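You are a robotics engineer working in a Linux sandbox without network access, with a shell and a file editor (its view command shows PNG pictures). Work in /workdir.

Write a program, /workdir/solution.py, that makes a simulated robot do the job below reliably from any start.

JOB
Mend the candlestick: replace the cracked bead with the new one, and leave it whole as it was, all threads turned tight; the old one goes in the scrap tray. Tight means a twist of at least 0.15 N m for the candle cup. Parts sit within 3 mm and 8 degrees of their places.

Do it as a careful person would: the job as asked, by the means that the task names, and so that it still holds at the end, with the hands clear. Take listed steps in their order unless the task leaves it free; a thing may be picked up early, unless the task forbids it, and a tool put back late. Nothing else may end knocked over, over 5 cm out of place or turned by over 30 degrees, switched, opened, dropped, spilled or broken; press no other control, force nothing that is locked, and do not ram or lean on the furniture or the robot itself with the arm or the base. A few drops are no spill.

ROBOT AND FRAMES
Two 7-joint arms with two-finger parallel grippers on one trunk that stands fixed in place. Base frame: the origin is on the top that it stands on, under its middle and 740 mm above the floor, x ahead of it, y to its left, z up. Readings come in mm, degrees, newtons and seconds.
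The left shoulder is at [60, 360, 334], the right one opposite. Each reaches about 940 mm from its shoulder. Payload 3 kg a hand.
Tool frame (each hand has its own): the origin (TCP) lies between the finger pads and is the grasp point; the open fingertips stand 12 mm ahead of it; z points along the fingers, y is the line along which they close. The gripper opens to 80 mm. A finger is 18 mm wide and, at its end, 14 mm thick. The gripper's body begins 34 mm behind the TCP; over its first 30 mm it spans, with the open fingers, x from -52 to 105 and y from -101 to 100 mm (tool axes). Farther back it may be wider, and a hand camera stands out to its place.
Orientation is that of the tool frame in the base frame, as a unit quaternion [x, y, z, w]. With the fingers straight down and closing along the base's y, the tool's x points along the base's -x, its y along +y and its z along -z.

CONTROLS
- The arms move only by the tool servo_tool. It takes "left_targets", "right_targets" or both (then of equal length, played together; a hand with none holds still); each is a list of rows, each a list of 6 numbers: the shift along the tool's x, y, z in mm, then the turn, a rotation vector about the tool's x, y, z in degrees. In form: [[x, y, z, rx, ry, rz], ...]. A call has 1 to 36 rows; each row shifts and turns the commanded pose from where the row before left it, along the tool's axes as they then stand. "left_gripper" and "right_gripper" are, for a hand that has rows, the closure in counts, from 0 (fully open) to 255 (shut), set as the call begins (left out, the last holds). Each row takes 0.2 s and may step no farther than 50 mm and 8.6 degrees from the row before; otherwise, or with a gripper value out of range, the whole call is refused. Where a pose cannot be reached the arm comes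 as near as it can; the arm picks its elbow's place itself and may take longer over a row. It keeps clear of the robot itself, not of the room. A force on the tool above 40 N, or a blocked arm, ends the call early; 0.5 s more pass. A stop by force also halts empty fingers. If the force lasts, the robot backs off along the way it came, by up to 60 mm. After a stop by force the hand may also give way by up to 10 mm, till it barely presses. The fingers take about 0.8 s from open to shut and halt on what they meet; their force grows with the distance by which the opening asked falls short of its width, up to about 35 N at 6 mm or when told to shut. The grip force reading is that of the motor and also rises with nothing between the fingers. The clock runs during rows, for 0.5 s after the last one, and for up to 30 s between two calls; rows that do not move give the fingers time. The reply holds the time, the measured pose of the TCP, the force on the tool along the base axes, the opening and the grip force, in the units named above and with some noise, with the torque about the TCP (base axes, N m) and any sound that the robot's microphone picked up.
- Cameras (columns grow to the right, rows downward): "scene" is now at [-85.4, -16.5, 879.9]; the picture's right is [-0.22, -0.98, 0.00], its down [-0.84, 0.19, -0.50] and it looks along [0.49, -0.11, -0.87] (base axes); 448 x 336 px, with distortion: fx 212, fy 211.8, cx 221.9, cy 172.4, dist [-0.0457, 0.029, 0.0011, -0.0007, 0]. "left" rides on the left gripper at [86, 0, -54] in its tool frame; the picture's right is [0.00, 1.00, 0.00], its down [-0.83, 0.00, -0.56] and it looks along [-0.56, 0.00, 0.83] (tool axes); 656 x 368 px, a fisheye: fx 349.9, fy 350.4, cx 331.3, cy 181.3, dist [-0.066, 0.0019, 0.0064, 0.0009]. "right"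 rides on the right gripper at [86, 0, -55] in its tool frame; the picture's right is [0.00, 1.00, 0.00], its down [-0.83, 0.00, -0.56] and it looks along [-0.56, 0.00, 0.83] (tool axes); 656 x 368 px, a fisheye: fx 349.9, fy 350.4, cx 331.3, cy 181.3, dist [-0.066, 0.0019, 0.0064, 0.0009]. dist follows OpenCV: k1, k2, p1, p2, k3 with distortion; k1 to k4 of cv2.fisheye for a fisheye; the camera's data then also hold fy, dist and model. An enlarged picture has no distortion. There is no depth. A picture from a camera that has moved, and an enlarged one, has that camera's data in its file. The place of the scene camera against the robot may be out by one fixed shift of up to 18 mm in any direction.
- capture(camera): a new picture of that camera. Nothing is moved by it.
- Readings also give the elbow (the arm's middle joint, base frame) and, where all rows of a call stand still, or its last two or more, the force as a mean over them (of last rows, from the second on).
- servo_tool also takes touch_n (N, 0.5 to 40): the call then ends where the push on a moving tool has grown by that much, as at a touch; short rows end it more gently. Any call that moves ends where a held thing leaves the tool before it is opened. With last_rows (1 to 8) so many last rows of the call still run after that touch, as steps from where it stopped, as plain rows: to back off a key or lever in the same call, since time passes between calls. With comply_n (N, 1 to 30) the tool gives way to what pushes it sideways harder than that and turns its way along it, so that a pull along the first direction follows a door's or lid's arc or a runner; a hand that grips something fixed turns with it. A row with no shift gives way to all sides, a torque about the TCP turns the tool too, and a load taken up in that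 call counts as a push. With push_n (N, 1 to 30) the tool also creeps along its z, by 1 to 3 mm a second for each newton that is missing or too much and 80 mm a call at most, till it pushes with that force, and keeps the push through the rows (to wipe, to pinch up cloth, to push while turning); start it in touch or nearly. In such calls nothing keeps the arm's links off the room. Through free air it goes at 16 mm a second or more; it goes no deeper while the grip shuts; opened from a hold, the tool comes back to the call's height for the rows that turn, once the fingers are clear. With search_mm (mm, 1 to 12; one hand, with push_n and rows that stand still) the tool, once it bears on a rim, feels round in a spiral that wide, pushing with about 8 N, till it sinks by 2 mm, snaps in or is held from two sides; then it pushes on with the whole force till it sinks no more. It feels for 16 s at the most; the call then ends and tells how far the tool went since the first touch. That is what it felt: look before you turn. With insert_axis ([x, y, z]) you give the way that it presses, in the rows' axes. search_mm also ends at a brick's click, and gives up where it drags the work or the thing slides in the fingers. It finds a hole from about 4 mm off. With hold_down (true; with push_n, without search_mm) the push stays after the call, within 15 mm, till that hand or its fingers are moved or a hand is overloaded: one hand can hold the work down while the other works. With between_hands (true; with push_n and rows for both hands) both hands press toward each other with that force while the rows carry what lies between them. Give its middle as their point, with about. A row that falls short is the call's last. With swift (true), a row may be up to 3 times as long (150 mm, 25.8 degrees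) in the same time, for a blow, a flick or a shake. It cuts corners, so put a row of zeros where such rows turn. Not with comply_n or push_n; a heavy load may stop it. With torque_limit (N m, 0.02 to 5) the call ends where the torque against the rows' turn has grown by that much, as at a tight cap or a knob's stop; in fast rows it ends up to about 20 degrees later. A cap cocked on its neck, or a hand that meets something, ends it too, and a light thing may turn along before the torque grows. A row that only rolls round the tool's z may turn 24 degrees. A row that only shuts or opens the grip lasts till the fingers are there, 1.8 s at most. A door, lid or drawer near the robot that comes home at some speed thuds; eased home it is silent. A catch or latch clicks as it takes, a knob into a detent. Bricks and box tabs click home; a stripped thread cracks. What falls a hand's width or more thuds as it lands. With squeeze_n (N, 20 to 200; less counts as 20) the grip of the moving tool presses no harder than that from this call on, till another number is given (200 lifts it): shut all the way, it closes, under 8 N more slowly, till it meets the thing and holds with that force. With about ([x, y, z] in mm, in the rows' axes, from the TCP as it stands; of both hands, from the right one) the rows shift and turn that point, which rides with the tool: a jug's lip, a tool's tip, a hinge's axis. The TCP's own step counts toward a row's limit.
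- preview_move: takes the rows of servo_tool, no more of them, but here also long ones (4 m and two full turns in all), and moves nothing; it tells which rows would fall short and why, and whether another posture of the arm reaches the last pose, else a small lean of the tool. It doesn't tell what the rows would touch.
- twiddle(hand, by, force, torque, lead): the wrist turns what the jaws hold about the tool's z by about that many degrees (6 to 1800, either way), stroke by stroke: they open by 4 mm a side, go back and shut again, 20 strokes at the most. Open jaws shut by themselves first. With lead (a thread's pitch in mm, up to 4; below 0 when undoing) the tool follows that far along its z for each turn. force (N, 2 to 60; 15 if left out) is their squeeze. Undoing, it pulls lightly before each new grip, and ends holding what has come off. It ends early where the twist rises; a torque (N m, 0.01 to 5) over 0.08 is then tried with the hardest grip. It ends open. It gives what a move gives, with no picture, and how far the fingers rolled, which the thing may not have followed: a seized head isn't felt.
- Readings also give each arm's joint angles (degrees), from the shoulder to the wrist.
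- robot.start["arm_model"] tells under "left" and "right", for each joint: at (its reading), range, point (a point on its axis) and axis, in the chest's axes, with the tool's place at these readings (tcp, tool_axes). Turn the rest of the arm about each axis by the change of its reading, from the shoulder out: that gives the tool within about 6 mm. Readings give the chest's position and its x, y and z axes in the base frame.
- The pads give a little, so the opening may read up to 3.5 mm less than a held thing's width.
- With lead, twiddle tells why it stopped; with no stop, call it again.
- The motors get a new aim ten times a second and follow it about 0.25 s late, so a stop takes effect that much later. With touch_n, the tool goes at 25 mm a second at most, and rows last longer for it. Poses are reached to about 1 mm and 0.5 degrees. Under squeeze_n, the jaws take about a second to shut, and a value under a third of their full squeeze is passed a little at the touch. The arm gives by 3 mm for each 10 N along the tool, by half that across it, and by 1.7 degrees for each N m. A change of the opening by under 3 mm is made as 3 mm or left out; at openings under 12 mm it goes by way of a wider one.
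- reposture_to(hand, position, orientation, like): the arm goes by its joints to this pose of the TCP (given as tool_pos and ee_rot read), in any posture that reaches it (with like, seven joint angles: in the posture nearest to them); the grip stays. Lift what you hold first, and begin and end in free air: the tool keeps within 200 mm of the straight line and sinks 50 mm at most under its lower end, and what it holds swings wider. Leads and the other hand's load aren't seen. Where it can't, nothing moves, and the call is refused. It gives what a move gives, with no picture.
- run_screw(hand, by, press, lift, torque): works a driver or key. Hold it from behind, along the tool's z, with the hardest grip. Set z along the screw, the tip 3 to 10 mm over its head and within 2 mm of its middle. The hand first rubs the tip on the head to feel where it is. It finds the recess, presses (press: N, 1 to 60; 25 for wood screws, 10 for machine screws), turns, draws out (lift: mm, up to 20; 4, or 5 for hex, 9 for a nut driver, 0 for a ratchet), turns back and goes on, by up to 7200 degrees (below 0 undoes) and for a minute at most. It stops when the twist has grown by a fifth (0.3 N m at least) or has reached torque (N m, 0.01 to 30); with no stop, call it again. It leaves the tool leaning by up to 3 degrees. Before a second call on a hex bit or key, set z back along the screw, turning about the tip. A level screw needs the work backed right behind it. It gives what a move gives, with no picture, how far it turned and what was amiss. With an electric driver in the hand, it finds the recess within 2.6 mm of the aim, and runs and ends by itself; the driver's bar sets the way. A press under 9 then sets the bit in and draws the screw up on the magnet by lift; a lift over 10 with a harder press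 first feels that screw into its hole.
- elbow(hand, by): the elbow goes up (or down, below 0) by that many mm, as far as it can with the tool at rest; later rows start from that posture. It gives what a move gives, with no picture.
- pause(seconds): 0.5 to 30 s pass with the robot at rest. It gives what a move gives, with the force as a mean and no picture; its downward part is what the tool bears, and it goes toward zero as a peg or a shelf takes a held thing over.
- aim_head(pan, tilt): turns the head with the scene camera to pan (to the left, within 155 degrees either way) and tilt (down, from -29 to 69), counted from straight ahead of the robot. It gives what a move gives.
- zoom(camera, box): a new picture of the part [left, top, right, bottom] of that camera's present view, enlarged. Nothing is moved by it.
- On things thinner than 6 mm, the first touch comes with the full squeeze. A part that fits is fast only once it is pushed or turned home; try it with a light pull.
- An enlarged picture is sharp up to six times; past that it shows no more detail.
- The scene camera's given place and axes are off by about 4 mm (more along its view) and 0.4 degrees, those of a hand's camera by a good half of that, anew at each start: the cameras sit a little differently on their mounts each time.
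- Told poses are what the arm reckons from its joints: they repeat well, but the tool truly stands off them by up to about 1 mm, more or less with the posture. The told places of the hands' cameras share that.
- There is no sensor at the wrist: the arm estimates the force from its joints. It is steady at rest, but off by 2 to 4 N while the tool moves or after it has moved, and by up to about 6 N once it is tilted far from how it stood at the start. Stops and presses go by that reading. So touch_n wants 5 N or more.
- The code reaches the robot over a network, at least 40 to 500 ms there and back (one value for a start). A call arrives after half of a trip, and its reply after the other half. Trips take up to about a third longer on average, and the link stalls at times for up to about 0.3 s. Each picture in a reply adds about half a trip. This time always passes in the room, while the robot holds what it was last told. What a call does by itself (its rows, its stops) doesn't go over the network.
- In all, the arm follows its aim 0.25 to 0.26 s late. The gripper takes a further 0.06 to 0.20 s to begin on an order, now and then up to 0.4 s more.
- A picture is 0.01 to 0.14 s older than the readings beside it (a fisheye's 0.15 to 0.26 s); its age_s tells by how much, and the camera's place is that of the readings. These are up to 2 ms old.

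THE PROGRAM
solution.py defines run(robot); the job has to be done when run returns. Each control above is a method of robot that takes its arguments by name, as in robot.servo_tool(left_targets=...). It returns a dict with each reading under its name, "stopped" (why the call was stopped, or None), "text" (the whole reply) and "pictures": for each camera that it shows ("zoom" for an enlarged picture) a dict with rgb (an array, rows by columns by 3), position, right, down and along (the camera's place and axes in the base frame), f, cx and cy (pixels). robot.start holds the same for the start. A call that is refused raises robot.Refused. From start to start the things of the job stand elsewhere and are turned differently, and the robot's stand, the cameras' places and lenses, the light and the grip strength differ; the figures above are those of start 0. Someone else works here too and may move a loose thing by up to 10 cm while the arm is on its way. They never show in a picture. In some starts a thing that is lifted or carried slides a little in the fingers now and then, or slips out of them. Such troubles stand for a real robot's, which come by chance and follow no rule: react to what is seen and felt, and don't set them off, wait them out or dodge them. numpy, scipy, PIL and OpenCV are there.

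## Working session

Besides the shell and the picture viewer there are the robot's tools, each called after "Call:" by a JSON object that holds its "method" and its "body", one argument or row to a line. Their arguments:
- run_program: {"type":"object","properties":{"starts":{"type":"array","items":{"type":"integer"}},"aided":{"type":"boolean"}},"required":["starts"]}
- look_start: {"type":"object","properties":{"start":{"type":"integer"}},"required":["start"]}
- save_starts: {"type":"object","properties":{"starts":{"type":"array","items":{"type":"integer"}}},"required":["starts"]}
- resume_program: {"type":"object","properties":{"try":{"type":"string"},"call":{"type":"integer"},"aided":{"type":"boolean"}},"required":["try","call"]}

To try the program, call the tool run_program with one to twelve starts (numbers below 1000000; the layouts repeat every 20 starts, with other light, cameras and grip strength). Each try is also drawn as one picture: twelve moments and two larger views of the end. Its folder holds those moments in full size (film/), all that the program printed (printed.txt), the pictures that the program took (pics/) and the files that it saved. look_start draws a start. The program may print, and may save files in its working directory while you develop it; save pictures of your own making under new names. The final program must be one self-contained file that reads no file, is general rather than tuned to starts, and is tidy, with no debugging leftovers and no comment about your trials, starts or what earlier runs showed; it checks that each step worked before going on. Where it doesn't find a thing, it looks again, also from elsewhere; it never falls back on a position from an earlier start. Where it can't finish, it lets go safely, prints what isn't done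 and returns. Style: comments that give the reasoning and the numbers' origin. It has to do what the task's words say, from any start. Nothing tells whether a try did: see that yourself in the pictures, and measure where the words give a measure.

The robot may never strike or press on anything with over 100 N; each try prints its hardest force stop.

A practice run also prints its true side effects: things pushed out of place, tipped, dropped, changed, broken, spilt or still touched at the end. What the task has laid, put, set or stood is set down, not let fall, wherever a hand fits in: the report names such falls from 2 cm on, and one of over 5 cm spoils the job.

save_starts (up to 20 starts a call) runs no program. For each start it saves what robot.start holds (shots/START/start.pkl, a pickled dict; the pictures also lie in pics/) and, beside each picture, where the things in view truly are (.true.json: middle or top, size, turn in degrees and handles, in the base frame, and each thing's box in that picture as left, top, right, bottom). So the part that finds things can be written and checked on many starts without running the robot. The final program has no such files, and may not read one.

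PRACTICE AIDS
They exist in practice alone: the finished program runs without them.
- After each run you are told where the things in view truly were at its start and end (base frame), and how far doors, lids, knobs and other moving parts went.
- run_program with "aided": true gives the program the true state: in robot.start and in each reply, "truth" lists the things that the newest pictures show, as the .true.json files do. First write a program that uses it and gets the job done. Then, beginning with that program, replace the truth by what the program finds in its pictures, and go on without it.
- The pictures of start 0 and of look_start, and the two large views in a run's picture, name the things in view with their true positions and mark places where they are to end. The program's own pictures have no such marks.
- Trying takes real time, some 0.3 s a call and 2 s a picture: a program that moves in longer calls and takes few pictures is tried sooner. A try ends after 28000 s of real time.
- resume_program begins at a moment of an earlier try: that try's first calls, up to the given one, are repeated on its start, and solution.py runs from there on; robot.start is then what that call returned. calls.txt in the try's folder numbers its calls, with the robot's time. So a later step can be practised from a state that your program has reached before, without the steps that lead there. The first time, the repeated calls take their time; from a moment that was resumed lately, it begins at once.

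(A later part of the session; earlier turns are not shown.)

```bash
cd /workdir && grep -v "clasp cup" runs/011_start2/log.txt | cut -c1-260
```

```text
15 15.9 mount [0.10 -0.20 1.71 -0.03 0.06 0.04 -1.04 0.14] [0.68 0.72 0.80 0.47 0.67 0.69 0.70 0.74] || F[222,-39,70]y61 C[222,-39,149]y61 Y[222,-39,118]y61 K[222,-39,90]y61 N[341,-234,20]y58
17 17.4 on_rod cup 149.31 [-0.00 -0.05 0.31] [0.78] || F[222,-39,70]y61 C[222,-39,149]y61 Y[222,-39,118]y61 K[222,-39,90]y61 N[341,-234,20]y58
25 30.8 on_rod cup 149.99 [0.03 -0.04 -0.07] [0.78] || F[224,-42,70]y67 C[224,-42,150]y-28 Y[223,-42,118]y67 K[223,-42,90]y67 N[341,-234,20]y58
33 43.2 on_rod cup 150.66 [0.00 -0.05 -0.08] [0.80] || F[224,-43,70]y69 C[224,-43,150]y-117 Y[224,-43,118]y69 K[224,-43,90]y69 N[341,-234,20]y58
39 53.4 on_rod cup 151.40 [-0.01 -0.05 -0.01] [0.78] || F[225,-44,70]y72 C[225,-44,151]y154 Y[225,-44,118]y72 K[225,-44,90]y72 N[341,-234,20]y58
47 66.3 on_rod cup 152.33 [0.01 -0.03 0.18] [0.77] || F[227,-44,70]y74 C[227,-44,152]y65 Y[227,-44,118]y74 K[227,-44,90]y74 N[341,-234,20]y58
55 78.4 on_rod cup 153.07 [-0.04 -0.05 -0.01] [0.81] || F[228,-47,70]y79 C[228,-47,153]y-24 Y[228,-47,118]y79 K[228,-47,90]y79 N[341,-234,20]y58
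63 90.6 on_rod cup 153.78 [-0.04 -0.08 -0.04] [0.80] || F[230,-49,70]y84 C[230,-49,153]y-113 Y[230,-49,118]y84 K[230,-49,90]y84 N[341,-234,20]y58
71 102.8 on_rod cup 154.48 [-0.07 -0.09 -0.05] [0.81] || F[230,-49,70]y84 C[230,-49,154]y157 Y[230,-49,118]y84 K[230,-49,90]y84 N[341,-234,20]y58
77 112.5 pull 0.00 [-1.14 0.55 -6.27] || F[230,-49,70]y85 C[231,-49,155]y67 Y[230,-49,118]y85 K[230,-49,90]y85 N[341,-234,20]y58
81 117.8 on_rod cup 155.19 [-0.01 -0.07 -0.05] [0.81] || F[230,-49,70]y85 C[230,-49,155]y67 Y[230,-49,118]y85 K[230,-49,90]y85 N[341,-234,20]y58
87 127.5 pull 3.20 [0.02 0.32 -0.68] || F[230,-49,70]y85 C[230,-49,158]y-23 Y[230,-49,118]y85 K[230,-49,90]y85 N[341,-234,20]y58
89 129.2 foot stayed True || F[230,-49,70]y85 C[230,-49,183]y-23 Y[230,-49,118]y85 K[230,-49,90]y85 N[341,-234,20]y58
89 129.2 held cup [-0.05 -0.70 11.65] [1.81 -0.38] 0.64 || F[230,-49,70]y85 C[230,-49,183]y-23 Y[230,-49,118]y85 K[230,-49,90]y85 N[341,-234,20]y58
89 129.2 plan [330.00 70.00 19.00] 66.25 90.00 0.00 || F[230,-49,70]y85 C[230,-49,183]y-23 Y[230,-49,118]y85 K[230,-49,90]y85 N[341,-234,20]y58
91 134.3 lowered [0.52 -0.48 0.55] stopped in row 5 (left hand): the force on the tool changed  || F[230,-49,70]y85 C[330,70,19]y-2 Y[230,-49,118]y85 K[230,-49,90]y85 N[341,-234,20]y58
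93 137.6 plan [231.29 -49.70 195.00] 70.00 90.00 0.00 || F[230,-49,70]y85 C[330,70,19]y-2 Y[230,-49,118]y85 K[230,-49,90]y85 N[341,-234,20]y58
95 139.2 on_rod yellow bead 117.43 [-0.04 0.04 -0.57] [0.93] || F[230,-49,70]y85 C[330,70,19]y-2 Y[230,-49,118]y85 K[230,-49,90]y85 N[341,-234,20]y58
95 139.2 plan [231.40 -49.70 118.00] 69.99 90.00 0.00 || F[230,-49,70]y85 C[330,70,19]y-2 Y[230,-49,118]y85 K[230,-49,90]y85 N[341,-234,20]y58
97 140.5 stick True [0.31 0.22 -118.00] || F[230,-49,70]y85 C[330,70,19]y-2 Y[230,-49,118]y85 K[230,-49,90]y85 N[341,-234,20]y58
102 146.6 clasp yellow bead 32.20 || F[230,-49,70]y85 C[330,70,19]y-2 Y[231,-50,118]y91 K[230,-49,90]y85 N[341,-234,20]y58
104 148.8 foot stayed True || F[230,-49,70]y85 C[330,70,19]y-2 Y[230,-50,180]y91 K[230,-49,90]y85 N[341,-234,20]y58
104 148.8 held yellow bead [0.94 -0.79 -0.03] [-0.15 0.46] 0.82 || F[230,-49,70]y85 C[330,70,19]y-2 Y[230,-50,180]y91 K[230,-49,90]y85 N[341,-234,20]y58
104 148.8 plan [220.00 -200.00 12.00] 69.99 90.00 0.00 || F[230,-49,70]y85 C[330,70,19]y-2 Y[230,-50,180]y91 K[230,-49,90]y85 N[341,-234,20]y58
106 154.3 lowered [0.62 -0.22 0.43] stopped in row 5 (left hand): the force on the tool changed  || F[230,-49,70]y85 C[330,70,19]y-2 Y[220,-199,12]y84 K[230,-49,90]y85 N[341,-234,20]y58
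108 157.6 plan [231.19 -49.50 195.00] 69.99 90.00 0.00 || F[230,-49,70]y85 C[330,70,19]y-2 Y[220,-199,12]y84 K[230,-49,90]y85 N[341,-234,20]y58
110 159.2 on_rod red bead 89.14 [0.07 -0.08 -0.86] [0.79] || F[230,-49,70]y85 C[330,70,19]y-2 Y[220,-199,12]y84 K[230,-49,90]y85 N[341,-234,20]y58
110 159.2 plan [231.05 -49.36 90.00] 70.00 90.00 50.00 || F[230,-49,70]y85 C[330,70,19]y-2 Y[220,-199,12]y84 K[230,-49,90]y85 N[341,-234,20]y58
112 162.1 stick True [0.44 -0.30 -90.00] || F[230,-49,70]y85 C[330,70,19]y-2 Y[220,-199,12]y84 K[230,-49,90]y85 N[341,-234,20]y58
114 165.3 clasp red bead 35.00 || F[230,-49,70]y85 C[330,70,19]y-2 Y[220,-199,12]y84 K[231,-49,90]y87 N[341,-234,20]y58
116 168.1 foot stayed False || F[230,-49,70]y85 C[330,70,19]y-2 Y[220,-199,12]y84 K[231,-49,182]y87 N[341,-234,20]y58
116 168.1 held red bead [-0.39 -0.75 3.68] [44.77 -0.86] 0.77 || F[230,-49,70]y85 C[330,70,19]y-2 Y[220,-199,12]y84 K[231,-49,182]y87 N[341,-234,20]y58
116 168.1 plan [240.00 204.00 22.00] 59.63 15.00 35.00 || F[230,-49,70]y85 C[330,70,19]y-2 Y[220,-199,12]y84 K[231,-49,182]y87 N[341,-234,20]y58
118 171.3 scrap [[236.00 188.00 0.00] 66] || F[230,-49,70]y85 C[330,70,19]y-2 Y[220,-199,12]y84 K[274,187,194]y39t15 N[341,-234,20]y58
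118 171.3 plan [236.00 188.00 22.00] 63.93 0.00 35.00 || F[230,-49,70]y85 C[330,70,19]y-2 Y[220,-199,12]y84 K[274,187,194]y39t15 N[341,-234,20]y58
120 175.9 lowered [0.29 0.01 -1.04] stopped in row 5 (left hand): the force on the tool changed  || F[230,-49,70]y85 C[330,70,19]y-2 Y[220,-199,12]y84 K[236,189,21]y21t14 N[341,-234,20]y58
123 179.0 plan [343.99 -223.60 20.00] 69.99 0.00 0.00 || F[230,-49,70]y85 C[330,70,19]y-2 Y[220,-199,12]y84 K[240,185,20]y21 N[341,-234,20]y58
125 182.2 pick new [342.32 -234.51 20.10] [0.53 0.32] 1.00 || F[230,-49,70]y85 C[330,70,19]y-2 Y[220,-199,12]y84 K[240,185,20]y21 N[341,-234,20]y58
127 183.9 pick new [341.61 -234.21 20.84] [-0.85 0.47] 0.93 || F[230,-49,70]y85 C[330,70,19]y-2 Y[220,-199,12]y84 K[240,185,20]y21 N[341,-234,20]y58
131 189.7 clasp red bead 37.40 || F[230,-49,70]y85 C[330,70,19]y-2 Y[220,-199,12]y84 K[240,185,20]y21 N[341,-234,20]y57
131 189.7 plan [231.48 -49.66 160.00] 69.98 0.00 0.06 || F[230,-49,70]y85 C[330,70,19]y-2 Y[220,-199,12]y84 K[240,185,20]y21 N[341,-234,20]y57
133 193.7 stick True [231.21 -49.75 0.00] || F[230,-49,70]y85 C[330,70,19]y-2 Y[220,-199,12]y84 K[240,185,20]y21 N[231,-50,180]y54
133 193.7 held red bead [0.50 -0.69 5.35] [5.18 -5.30] 0.68 || F[230,-49,70]y85 C[330,70,19]y-2 Y[220,-199,12]y84 K[240,185,20]y21 N[231,-50,180]y54
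135 195.0 stick True [231.33 -49.72 0.00] || F[230,-49,70]y85 C[330,70,19]y-2 Y[220,-199,12]y84 K[240,185,20]y21 N[232,-49,160]y55t7
135 195.0 held red bead [0.75 -0.72 5.09] [8.43 0.93] 0.64 || F[230,-49,70]y85 C[330,70,19]y-2 Y[220,-199,12]y84 K[240,185,20]y21 N[232,-49,160]y55t7
138 201.3 put_on 102.86 [-1.10 0.14 0.30] [0.10 0.80 2.30] None || F[231,-49,70]y85 C[330,70,19]y-2 Y[220,-199,12]y84 K[240,185,20]y21 N[231,-49,102]y53t2
141 203.7 on_rod red bead 89.71 [-0.05 0.05 -0.29] [0.93] || F[231,-49,70]y85 C[330,70,19]y-2 Y[220,-199,12]y84 K[240,185,20]y21 N[231,-49,90]y51
141 203.7 plan [220.00 -200.00 12.00] 69.99 0.00 0.00 || F[231,-49,70]y85 C[330,70,19]y-2 Y[220,-199,12]y84 K[240,185,20]y21 N[231,-49,90]y51
143 205.6 pick yellow [221.01 -200.05 11.96] [0.24 -2.04] 1.00 || F[231,-49,70]y85 C[330,70,19]y-2 Y[220,-199,12]y84 K[240,185,20]y21 N[231,-49,90]y51
145 207.2 pick yellow [220.91 -199.58 12.28] [-0.08 0.07] 1.00 || F[231,-49,70]y85 C[330,70,19]y-2 Y[220,-199,12]y84 K[240,185,20]y21 N[231,-49,90]y51
147 210.3 clasp yellow bead 32.20 || F[231,-49,70]y85 C[330,70,19]y-2 Y[221,-199,12]y83t1 K[240,185,20]y21 N[231,-49,90]y51
147 210.3 plan [231.19 -49.90 156.00] 70.00 0.00 0.09 || F[231,-49,70]y85 C[330,70,19]y-2 Y[221,-199,12]y83t1 K[240,185,20]y21 N[231,-49,90]y51
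149 213.9 stick True [231.77 -50.00 0.00] || F[231,-49,70]y85 C[330,70,19]y-2 Y[231,-50,176]y90t1 K[240,185,20]y21 N[231,-49,90]y51
149 213.9 held yellow bead [-10.48 -0.83 9.01] [0.95 -0.52] 0.57 || F[231,-49,70]y85 C[330,70,19]y-2 Y[231,-50,176]y90t1 K[240,185,20]y21 N[231,-49,90]y51
151 215.2 stick True [231.37 -50.07 0.00] || F[231,-49,70]y85 C[330,70,19]y-2 Y[228,-40,165]y90t1 K[240,185,20]y21 N[231,-49,90]y51
151 215.2 held yellow bead [-10.66 -0.78 9.27] [1.12 -1.47] 0.57 || F[231,-49,70]y85 C[330,70,19]y-2 Y[228,-40,165]y90t1 K[240,185,20]y21 N[231,-49,90]y51
153 218.2 put_on 141.63 [-0.48 0.21 26.64] [-0.60 1.70 1.40] stopped in row 6 (left hand): the force on the tool changed  || F[231,-49,70]y85 C[330,70,19]y-2 Y[228,-40,150]y90t1 K[240,185,20]y21 N[231,-49,90]y51
156 220.6 on_rod yellow bead 118.00 [0.00 0.00 0.00] [0.00] || F[231,-49,70]y85 C[330,70,19]y-2 Y[20,179,13]y-108t129 K[240,185,20]y21 N[231,-49,90]y51
156 220.6 plan [330.00 70.00 19.00] 66.24 0.00 0.00 || F[231,-49,70]y85 C[330,70,19]y-2 Y[20,179,13]y-108t129 K[240,185,20]y21 N[231,-49,90]y51
158 222.5 pick cup [331.04 69.74 19.05] [0.04 -0.23] 0.96 || F[231,-49,70]y85 C[330,70,19]y-2 Y[20,179,13]y-108t129 K[240,185,20]y21 N[231,-49,90]y51
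160 224.1 pick cup [330.25 69.61 19.23] [-0.05 -0.17] 1.00 || F[231,-49,70]y85 C[330,70,19]y-2 Y[20,179,13]y-108t129 K[240,185,20]y21 N[231,-49,90]y51
167 234.6 stick True [231.69 -49.70 0.00] || F[231,-49,70]y85 C[231,-50,183]y67 Y[20,179,13]y-108t129 K[240,185,20]y21 N[231,-49,90]y51
167 234.6 held cup [-0.55 -0.72 11.68] [1.30 0.03] 0.64 || F[231,-49,70]y85 C[231,-50,183]y67 Y[20,179,13]y-108t129 K[240,185,20]y21 N[231,-49,90]y51
169 235.8 stick True [231.22 -49.58 0.00] || F[231,-49,70]y85 C[231,-48,162]y68t1 Y[20,179,13]y-108t129 K[240,185,20]y21 N[231,-49,90]y51
169 235.8 held cup [-0.51 -0.71 11.65] [1.34 0.06] 0.66 || F[231,-49,70]y85 C[231,-48,162]y68t1 Y[20,179,13]y-108t129 K[240,185,20]y21 N[231,-49,90]y51
173 240.6 put_on 155.55 [-0.33 -0.27 9.54] [-1.70 -0.30 0.90] stopped in row 4 (left hand): the force on the tool changed  || F[230,-49,70]y85 C[231,-49,155]y68 Y[20,179,13]y-108t129 K[240,185,20]y21 N[230,-49,90]y51
174 244.2 down 270.00 -0.01 || F[230,-49,70]y84t1 C[230,-48,155]y157t1 Y[20,179,13]y-108t129 K[240,185,20]y21 N[229,-49,90]y49t1
177 248.6 on_rod cup 154.54 [-0.04 -0.01 -0.25] [0.97] || F[229,-50,70]y84 C[229,-50,154]y157 Y[20,179,13]y-108t129 K[240,185,20]y21 N[229,-49,90]y50
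182 256.8 down 270.00 -0.04 || F[230,-50,70]y82 C[230,-50,153]y-113 Y[20,179,13]y-108t129 K[240,185,20]y21 N[230,-50,90]y48
185 261.2 on_rod cup 153.76 [-0.06 0.07 -0.03] [0.97] || F[230,-50,70]y82 C[230,-50,153]y-113 Y[20,179,13]y-108t129 K[240,185,20]y21 N[230,-50,90]y48
190 269.4 down 270.00 0.10 || F[231,-50,70]y82 C[231,-51,153]y-23 Y[20,179,13]y-108t129 K[240,185,20]y21 N[230,-50,90]y48
193 273.6 on_rod cup 152.99 [-0.05 0.06 -0.02] [0.95] || F[230,-50,70]y82 C[230,-50,153]y-22 Y[20,179,13]y-108t129 K[240,185,20]y21 N[230,-50,90]y48
196 279.8 down 270.00 0.01 || F[230,-50,70]y82 C[231,-50,152]y67 Y[20,179,13]y-108t129 K[240,185,20]y21 N[230,-50,90]y48
199 284.0 on_rod cup 152.09 [-0.04 0.05 -0.15] [0.98] || F[230,-50,70]y82 C[230,-50,152]y67 Y[20,179,13]y-108t129 K[240,185,20]y21 N[230,-50,90]y48
204 292.1 down 270.00 0.01 || F[230,-50,70]y82 C[231,-50,151]y158 Y[20,179,13]y-108t129 K[240,185,20]y21 N[230,-50,90]y47
207 296.6 on_rod cup 151.60 [-0.03 0.01 0.25] [0.95] || F[230,-50,70]y82 C[230,-50,151]y158 Y[20,179,13]y-108t129 K[240,185,20]y21 N[230,-50,90]y47
211 303.7 down 270.00 -0.10 || F[231,-50,70]y82 C[231,-50,151]y-112 Y[20,179,13]y-108t129 K[240,185,20]y21 N[231,-50,90]y47
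214 307.9 on_rod cup 150.78 [-0.04 0.03 -0.06] [0.96] || F[230,-50,70]y82 C[230,-50,150]y-112 Y[20,179,13]y-108t129 K[240,185,20]y21 N[230,-49,90]y47
219 316.1 down 270.00 0.00 || F[231,-50,70]y80 C[231,-50,150]y-22 Y[20,179,13]y-108t129 K[240,185,20]y21 N[231,-50,90]y45
222 320.3 on_rod cup 150.17 [-0.08 0.08 0.14] [0.95] || F[231,-50,70]y80 C[231,-50,150]y-22 Y[20,179,13]y-108t129 K[240,185,20]y21 N[231,-50,90]y45
227 327.8 down 191.08 -0.03 || F[232,-50,70]y79 C[233,-50,149]y147 Y[20,179,13]y-108t129 K[240,185,20]y21 N[232,-50,90]y45
230 331.7 on_rod cup 149.58 [-0.04 0.02 -0.06] [0.97] || F[232,-50,70]y79 C[232,-50,149]y147 Y[20,179,13]y-108t129 K[240,185,20]y21 N[231,-50,90]y44
235 340.8 turned 81.07 stopped in row 12 (left hand): the torque grew by the amount asked; the commande || F[232,-50,70]y81 C[232,-50,149]y68 Y[20,179,13]y-108t129 K[240,185,20]y21 N[232,-50,90]y46
244 350.8 twist -0.00 || F[232,-50,70]y80 C[232,-50,149]y68 Y[20,179,13]y-108t129 K[240,185,20]y21 N[232,-50,90]y46
246 352.4 on_rod cup 149.30 [-0.03 0.02 -0.29] [0.97] || F[232,-50,70]y80 C[232,-50,149]y68 Y[20,179,13]y-108t129 K[240,185,20]y21 N[232,-50,90]y46
252 360.2 turned 22.53 stopped in row 4 (left hand): the torque grew by the amount asked; the commanded || F[234,-53,70]y66 C[234,-53,149]y48 Y[20,179,13]y-108t129 K[240,185,20]y21 N[234,-54,90]y32
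261 370.3 twist 0.01 || F[234,-54,70]y66 C[234,-54,149]y48 Y[20,179,13]y-108t129 K[240,185,20]y21 N[234,-54,90]y32
263 371.3 on_rod cup 149.04 [-0.03 0.03 -0.26] [0.97] || F[234,-54,70]y66 C[234,-54,149]y48 Y[20,179,13]y-108t129 K[240,185,20]y21 N[234,-54,90]y32
269 379.0 turned 23.81 stopped in row 4 (left hand): the torque grew by the amount asked; the commanded || F[236,-58,70]y43 C[236,-58,149]y25 Y[20,179,13]y-108t129 K[240,185,20]y21 N[236,-58,90]y8
278 388.9 twist 0.05 || F[236,-58,70]y43 C[236,-58,149]y25 Y[20,179,13]y-108t129 K[240,185,20]y21 N[236,-58,90]y8
280 390.1 on_rod cup 149.13 [-0.04 0.05 0.09] [0.97] || F[236,-58,70]y43 C[236,-58,149]y25 Y[20,179,13]y-108t129 K[240,185,20]y21 N[236,-58,90]y8
286 397.6 turned 17.22 stopped in row 3 (left hand): the torque grew by the amount asked; the commanded || F[239,-60,70]y26 C[239,-60,149]y8 Y[20,179,13]y-108t129 K[240,185,20]y21 N[238,-61,90]y-8
295 407.8 twist 0.01 || F[239,-60,70]y26 C[239,-60,149]y8 Y[20,179,13]y-108t129 K[240,185,20]y21 N[238,-61,90]y-8
297 408.8 on_rod cup 149.14 [-0.03 0.02 0.01] [0.99] || F[239,-60,70]y26 C[239,-60,149]y8 Y[20,179,13]y-108t129 K[240,185,20]y21 N[238,-61,90]y-8
302 415.3 turned 7.88 stopped in row 3 (left hand): the torque grew by the amount asked; the commanded || F[240,-62,70]y21 C[240,-62,149]y3 Y[20,179,13]y-108t129 K[240,185,20]y21 N[239,-63,90]y-14
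311 425.3 twist 0.07 || F[240,-63,70]y20 C[240,-63,149]y2 Y[20,179,13]y-108t129 K[240,185,20]y21 N[239,-63,90]y-14
313 426.3 on_rod cup 149.27 [-0.06 0.06 0.13] [0.97] || F[240,-63,70]y20 C[240,-63,149]y2 Y[20,179,13]y-108t129 K[240,185,20]y21 N[239,-63,90]y-14
319 433.9 !! servo_tool [stopped in row 3 (left hand): the force on the tool passed its limit at 40 N (the readings are from after the stop); the commanded pose is now the measured one] [28.80 3.60 37.50 144.60 -4.00 32.60 85.10] || F[242,-65,70]y16 C[242,-65,
319 433.9 turned 7.81 stopped in row 3 (left hand): the force on the tool passed its limit at 40 N (th || F[242,-65,70]y16 C[242,-65,149]y-1 Y[20,179,13]y-108t129 K[240,185,20]y21 N[242,-66,90]y-18
328 444.0 twist -0.04 || F[242,-65,70]y16 C[242,-65,149]y-1 Y[20,179,13]y-108t129 K[240,185,20]y21 N[242,-65,90]y-18
330 445.0 on_rod cup 149.13 [-0.02 0.03 -0.13] [0.95] || F[242,-65,70]y16 C[242,-65,149]y-1 Y[20,179,13]y-108t129 K[240,185,20]y21 N[242,-65,90]y-18
336 453.0 turned 27.60 stopped in row 5 (left hand): the torque grew by the amount asked; the commanded || F[244,-68,70]y-8 C[244,-68,149]y-26 Y[20,179,13]y-108t129 K[240,185,20]y21 N[243,-69,90]y-41
345 462.9 twist 0.00 || F[244,-68,70]y-8 C[244,-68,149]y-26 Y[20,179,13]y-108t129 K[240,185,20]y21 N[243,-69,90]y-41
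347 464.1 on_rod cup 149.25 [-0.04 0.02 0.12] [0.96] || F[244,-68,70]y-8 C[244,-68,149]y-26 Y[20,179,13]y-108t129 K[240,185,20]y21 N[243,-69,90]y-41
353 471.8 turned 9.79 stopped in row 3 (left hand): the torque grew by the amount asked; the commanded || F[245,-69,70]y-13 C[245,-69,149]y-31 Y[20,179,13]y-108t129 K[240,185,20]y21 N[244,-70,90]y-47
362 481.9 twist 0.05 || F[245,-69,70]y-13 C[245,-69,149]y-31 Y[20,179,13]y-108t129 K[240,185,20]y21 N[244,-70,90]y-47
364 483.0 on_rod cup 149.23 [-0.06 0.07 -0.03] [0.94] || F[245,-69,70]y-13 C[245,-69,149]y-31 Y[20,179,13]y-108t129 K[240,185,20]y21 N[244,-70,90]y-47
```

```bash
cd /workdir
cat dev/e3.py | head -60; cat runs/004_start0/printed.txt | head -70 | cut -c1-220
```

```text
def st(rep):
    T=truth(rep)
    return ' '.join(f"{n.split()[-2][:4]}:{T[n]['centre']},{T[n]['yaw']},{T[n]['tilt']}" for n in ['candlestick foot','candle cup'] if n in T)
def run(robot):
    b=Bot(robot)
    T=truth(robot.start)
    c=np.array(T['candlestick foot']['centre']); c[2]=0
    yaw=np.degrees(np.arctan2(c[1]-360,c[0]-60))
    b.go('left',c+[0,0,230],down(yaw))
    r=b.go('left',c+[0,0,161],down(yaw),step=15); print(brief(r,'left'))
    robot.capture(camera='left')
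    Z=[0]*6
    def show(tag,r):
        print(tag,r['time_s'],r['left_tool_pos'],r['left_wrist_force'],r['left_torque'],r['left_gripper_width'],r['left_grip_force'],r['left_joint angles'][6],st(r),r['stopped'],[k for k in r if k not in robot.start and 'allow' not in k])
    show('rest',robot.pause(seconds=1))
    r=robot.servo_tool(left_targets=[Z]*6,left_gripper=255); show('shut',r)
    for i in range(5):
        r=robot.servo_tool(left_targets=[[0,0,0,0,0,3]]); show('+3',r)
    r=robot.servo_tool(left_targets=[Z]*6,push_n=20); show('push',r)
    for i in range(5):
        r=robot.servo_tool(left_targets=[[0,0,0,0,0,3]],push_n=20); show('+3p',r)
    print(r['text'])
    for i in range(14):
        r=robot.servo_tool(left_targets=[[0,0,0,0,0,-4]],push_n=20); show('-4p',r)
    robot.capture(camera='left')
time_s: 2.5 | tool_pos: [350.8, -13.4, 258.8] | ee_rot: [0.43, 0.886, -0.073, 0.157] | wrist_force: [0.9, 0.4, 1.3] | torque: [0.23, 0.06, -0.04] | gripper_width: 79.9 | grip_force: 0.0 | joint angles: [32.0, -14.3, 21.7
time_s: 5.9 | tool_pos: [352.5, -13.5, 151.1] | ee_rot: [0.399, 0.813, -0.188, 0.38] | wrist_force: [0.1, 0.0, 0.0] | torque: [0.17, -0.12, 0.05] | gripper_width: 79.9 | grip_force: 0.1 | joint angles: [-32.2, -52.2, 100
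time_s: 9.8 | tool_pos: [406.5, -84.9, 220.6] | ee_rot: [0.439, 0.898, 0.003, 0.0] | wrist_force: [0.1, 0.2, 2.8] | torque: [0.08, -0.06, 0.12] | gripper_width: 79.9 | grip_force: 0.0 | joint angles: [-55.8, -43.4, 99.8,
time_s: 11.4 | tool_pos: [407.0, -84.4, 161.1] | ee_rot: [0.44, 0.898, 0.0, 0.001] | wrist_force: [0.1, 0.0, 2.8] | torque: [0.22, -0.12, 0.12] | gripper_width: 79.9 | grip_force: 0.1 | joint angles: [-60.6, -46.2, 107.8
time_s: 16.2 | tool_pos: [557.3, -234.5, 230.8] | ee_rot: [0.837, -0.347, -0.389, -0.164] | wrist_force: [2.8, -0.2, -1.6] | torque: [0.14, 0.61, -0.05] | gripper_width: 79.9 | grip_force: 0.0 | joint angles: [-4.0, 21.3
time_s: 53.3 | tool_pos: [406.8, -83.1, 161.9] | ee_rot: [0.437, 0.9, -0.001, 0.003] | wrist_force: [-1.5, 0.0, 1.6] | mean force: [-1.43, -0.12, 1.54] | torque: [0.04, -0.06, 0.03] | gripper_width: 42.3 | grip_force: 0.
[('candlestick foot', [407.0, -84.0, 70.0], 131.0), ('large teal bead', [407.0, -84.0, 41.0], 131.0), ('large cream bead', [407.0, -84.0, 66.0], 131.0), ('new bead', [300.0, -305.0, 20.0], 119.0), ('large yellow bead', [
```

View /workdir/runs/011_start1/film.png

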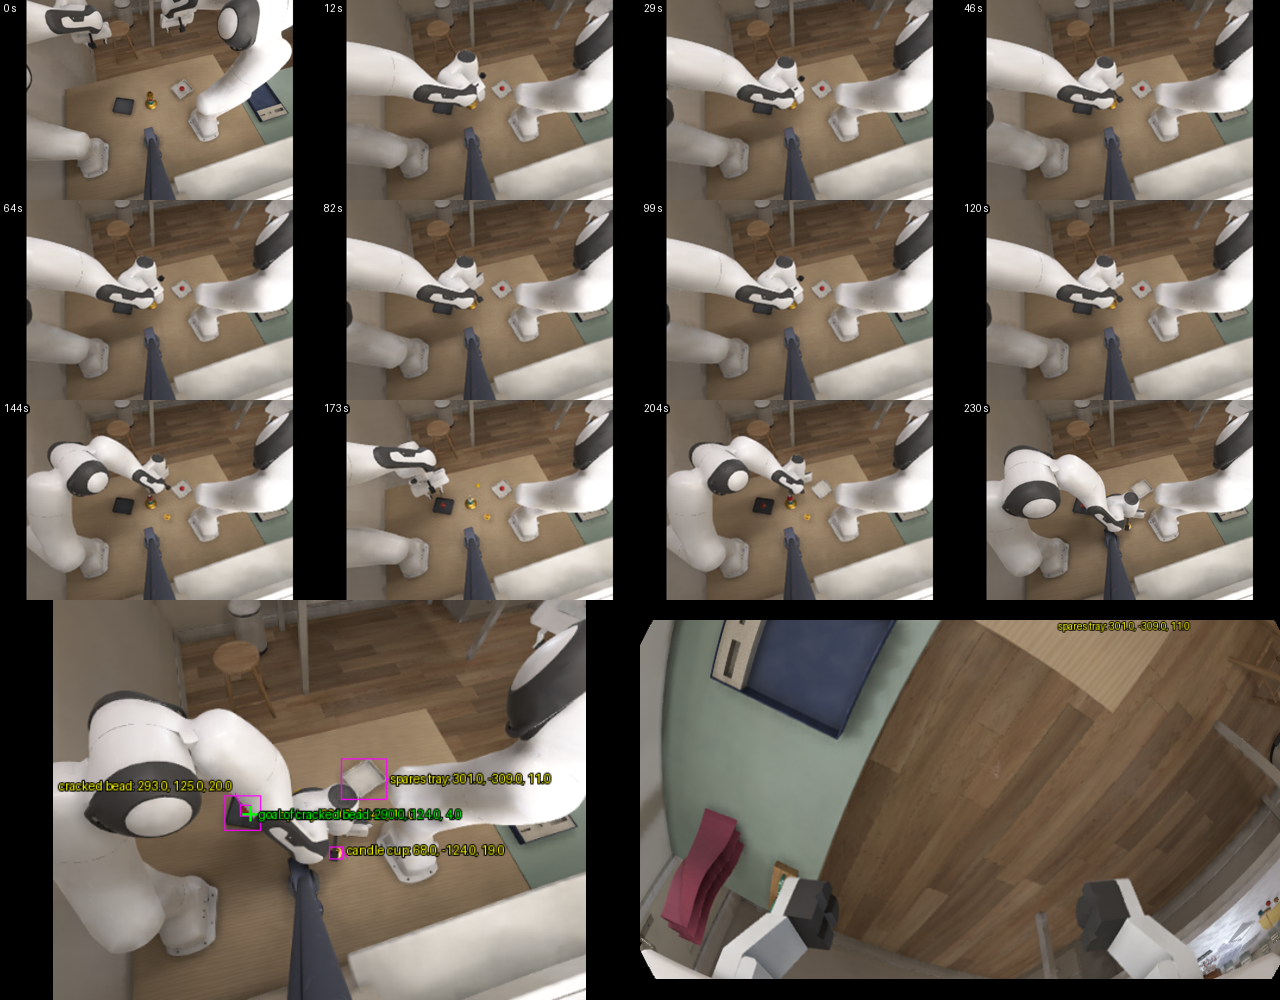

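View /workdir/runs/011_start3/film.png

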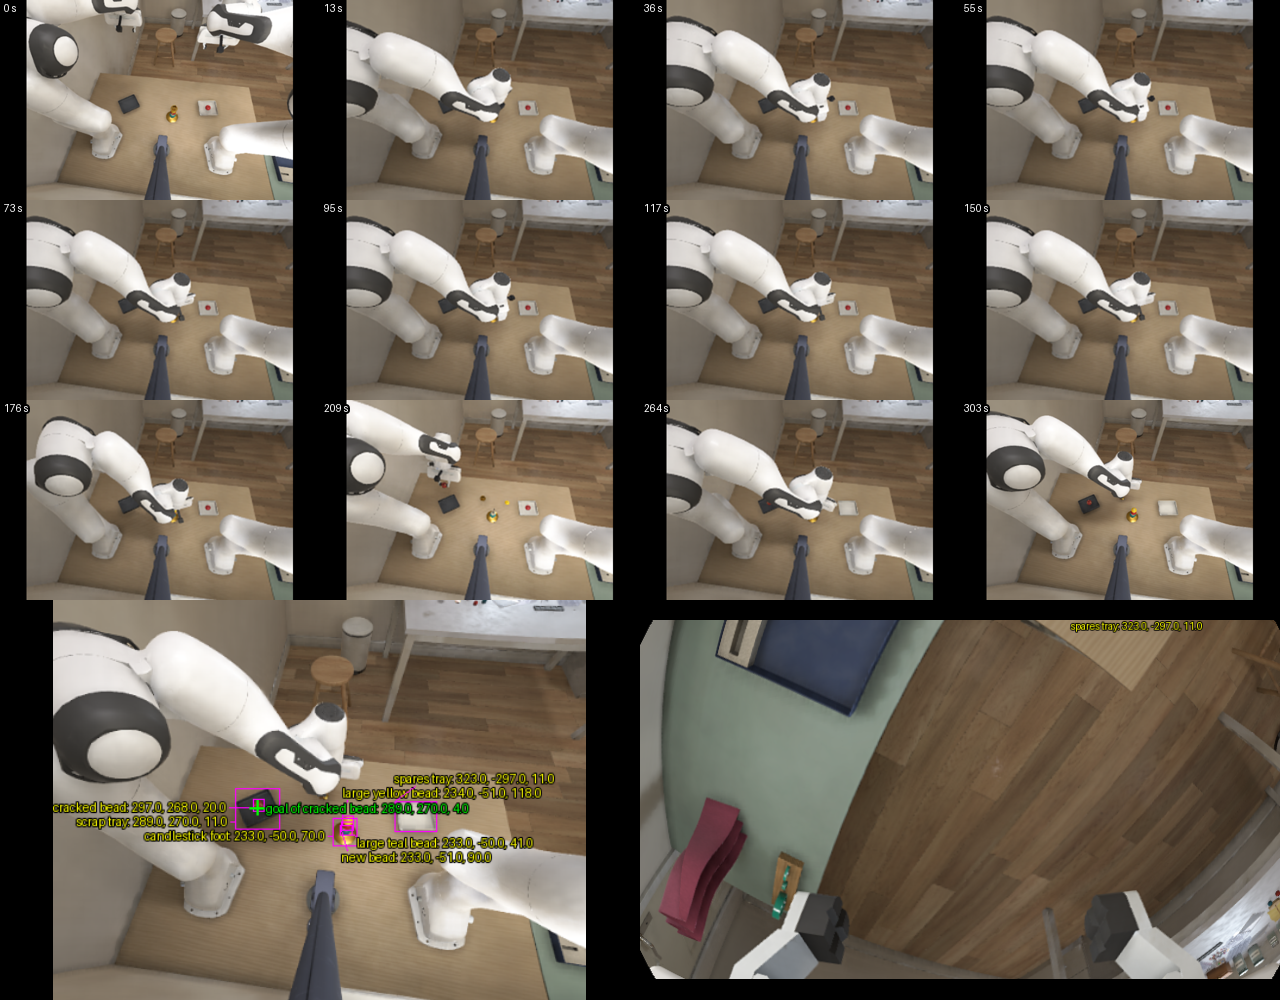

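```bash
cd /workdir && tail -5 runs/011_start1/log.txt | cut -c1-600; tail -12 runs/011_start1/calls.txt; ls runs/011_start1/ runs/011_start1/pics | tail -22; cat runs/011_start1/printed.txt | head -20; tail -8 runs/011_start3/calls.txt; ls runs/011_start3/film
```

```text
161 221.1 !! servo_tool [left hand out of reach, approached as far as the arm can: row 4 (row 4: the arm would meet the other arm; short by 14.0 mm and 2.0 degrees)] [50.50 4.20 30.10 136.50 -3.60 39.90 62.90] || F[257,-61,70]y86 C[130,-140,19]y-28 Y[257,-61,118]y94 K[293,125,20]y83 N[258,-60,90]y110
162 221.1 pick cup [130.47 -141.36 18.97] [-0.87 -0.10] 1.00 || F[257,-61,70]y86 C[130,-140,19]y-28 Y[257,-61,118]y94 K[293,125,20]y83 N[258,-60,90]y110
163 222.0 !! servo_tool [left hand out of reach, approached as far as the arm can: row 1 (row 1: the arm would meet the other arm; short by 14.0 mm and 2.0 degrees)] [50.40 4.10 30.10 136.60 -3.40 39.80 62.80] || F[257,-61,70]y86 C[130,-140,19]y-28 Y[257,-61,118]y94 K[293,125,20]y83 N[258,-60,90]y110
164 222.0 pick cup [130.13 -139.98 18.95] [-0.32 -0.36] 0.96 || F[257,-61,70]y86 C[130,-140,19]y-28 Y[257,-61,118]y94 K[293,125,20]y83 N[258,-60,90]y110
169 229.0 clasp cup 0.00 || F[257,-61,70]y86 C[68,-124,19]y-28 Y[257,-61,118]y94 K[293,125,20]y83 N[258,-60,90]y110
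159 219.5 s servo_tool
160 219.6 s capture
161 221.1 s servo_tool
162 221.1 s capture
163 222.0 s servo_tool
164 222.1 s capture
165 224.7 s servo_tool
166 225.7 s servo_tool
167 226.7 s servo_tool
168 227.7 s servo_tool
169 229.0 s servo_tool
170 230.4 s servo_tool
152_left.json
152_left.png
158_left.json
158_left.png
160_left.json
160_left.png
168_left.json
168_left.png
170_left.json
170_left.png
172_left.json
172_left.png
180_left.json
180_left.png
182_left.json
182_left.png
190_left.json
190_left.png
192_left.json
192_left.png
194_left.json
194_left.png
Traceback (most recent call last):
  File "solution.py", line 893, in run
    _run(_Spy(robot))
    ~~~~^^^^^^^^^^^^^
  File "solution.py", line 860, in run
    Job(robot).mend()
    ~~~~~~~~~~~~~~~^^
  File "solution.py", line 851, in mend
    self.pick("cup", CUP)
    ~~~~~~~~~^^^^^^^^^^^^
  File "solution.py", line 776, in pick
    raise Unfinished(f"the {part.name} could not be gripped")
<run_path>.Unfinished: the cup could not be gripped
175 293.3 s capture
176 295.4 s servo_tool
177 295.8 s capture
178 297.7 s servo_tool
179 298.0 s capture
180 300.1 s servo_tool
181 301.6 s servo_tool
182 303.2 s servo_tool
00_0s.png
01_13s.png
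02_36s.png
03_55s.png
04_73s.png
05_95s.png
06_117s.png
07_150s.png
08_176s.png
09_209s.png
10_264s.png
11_303s.png
```

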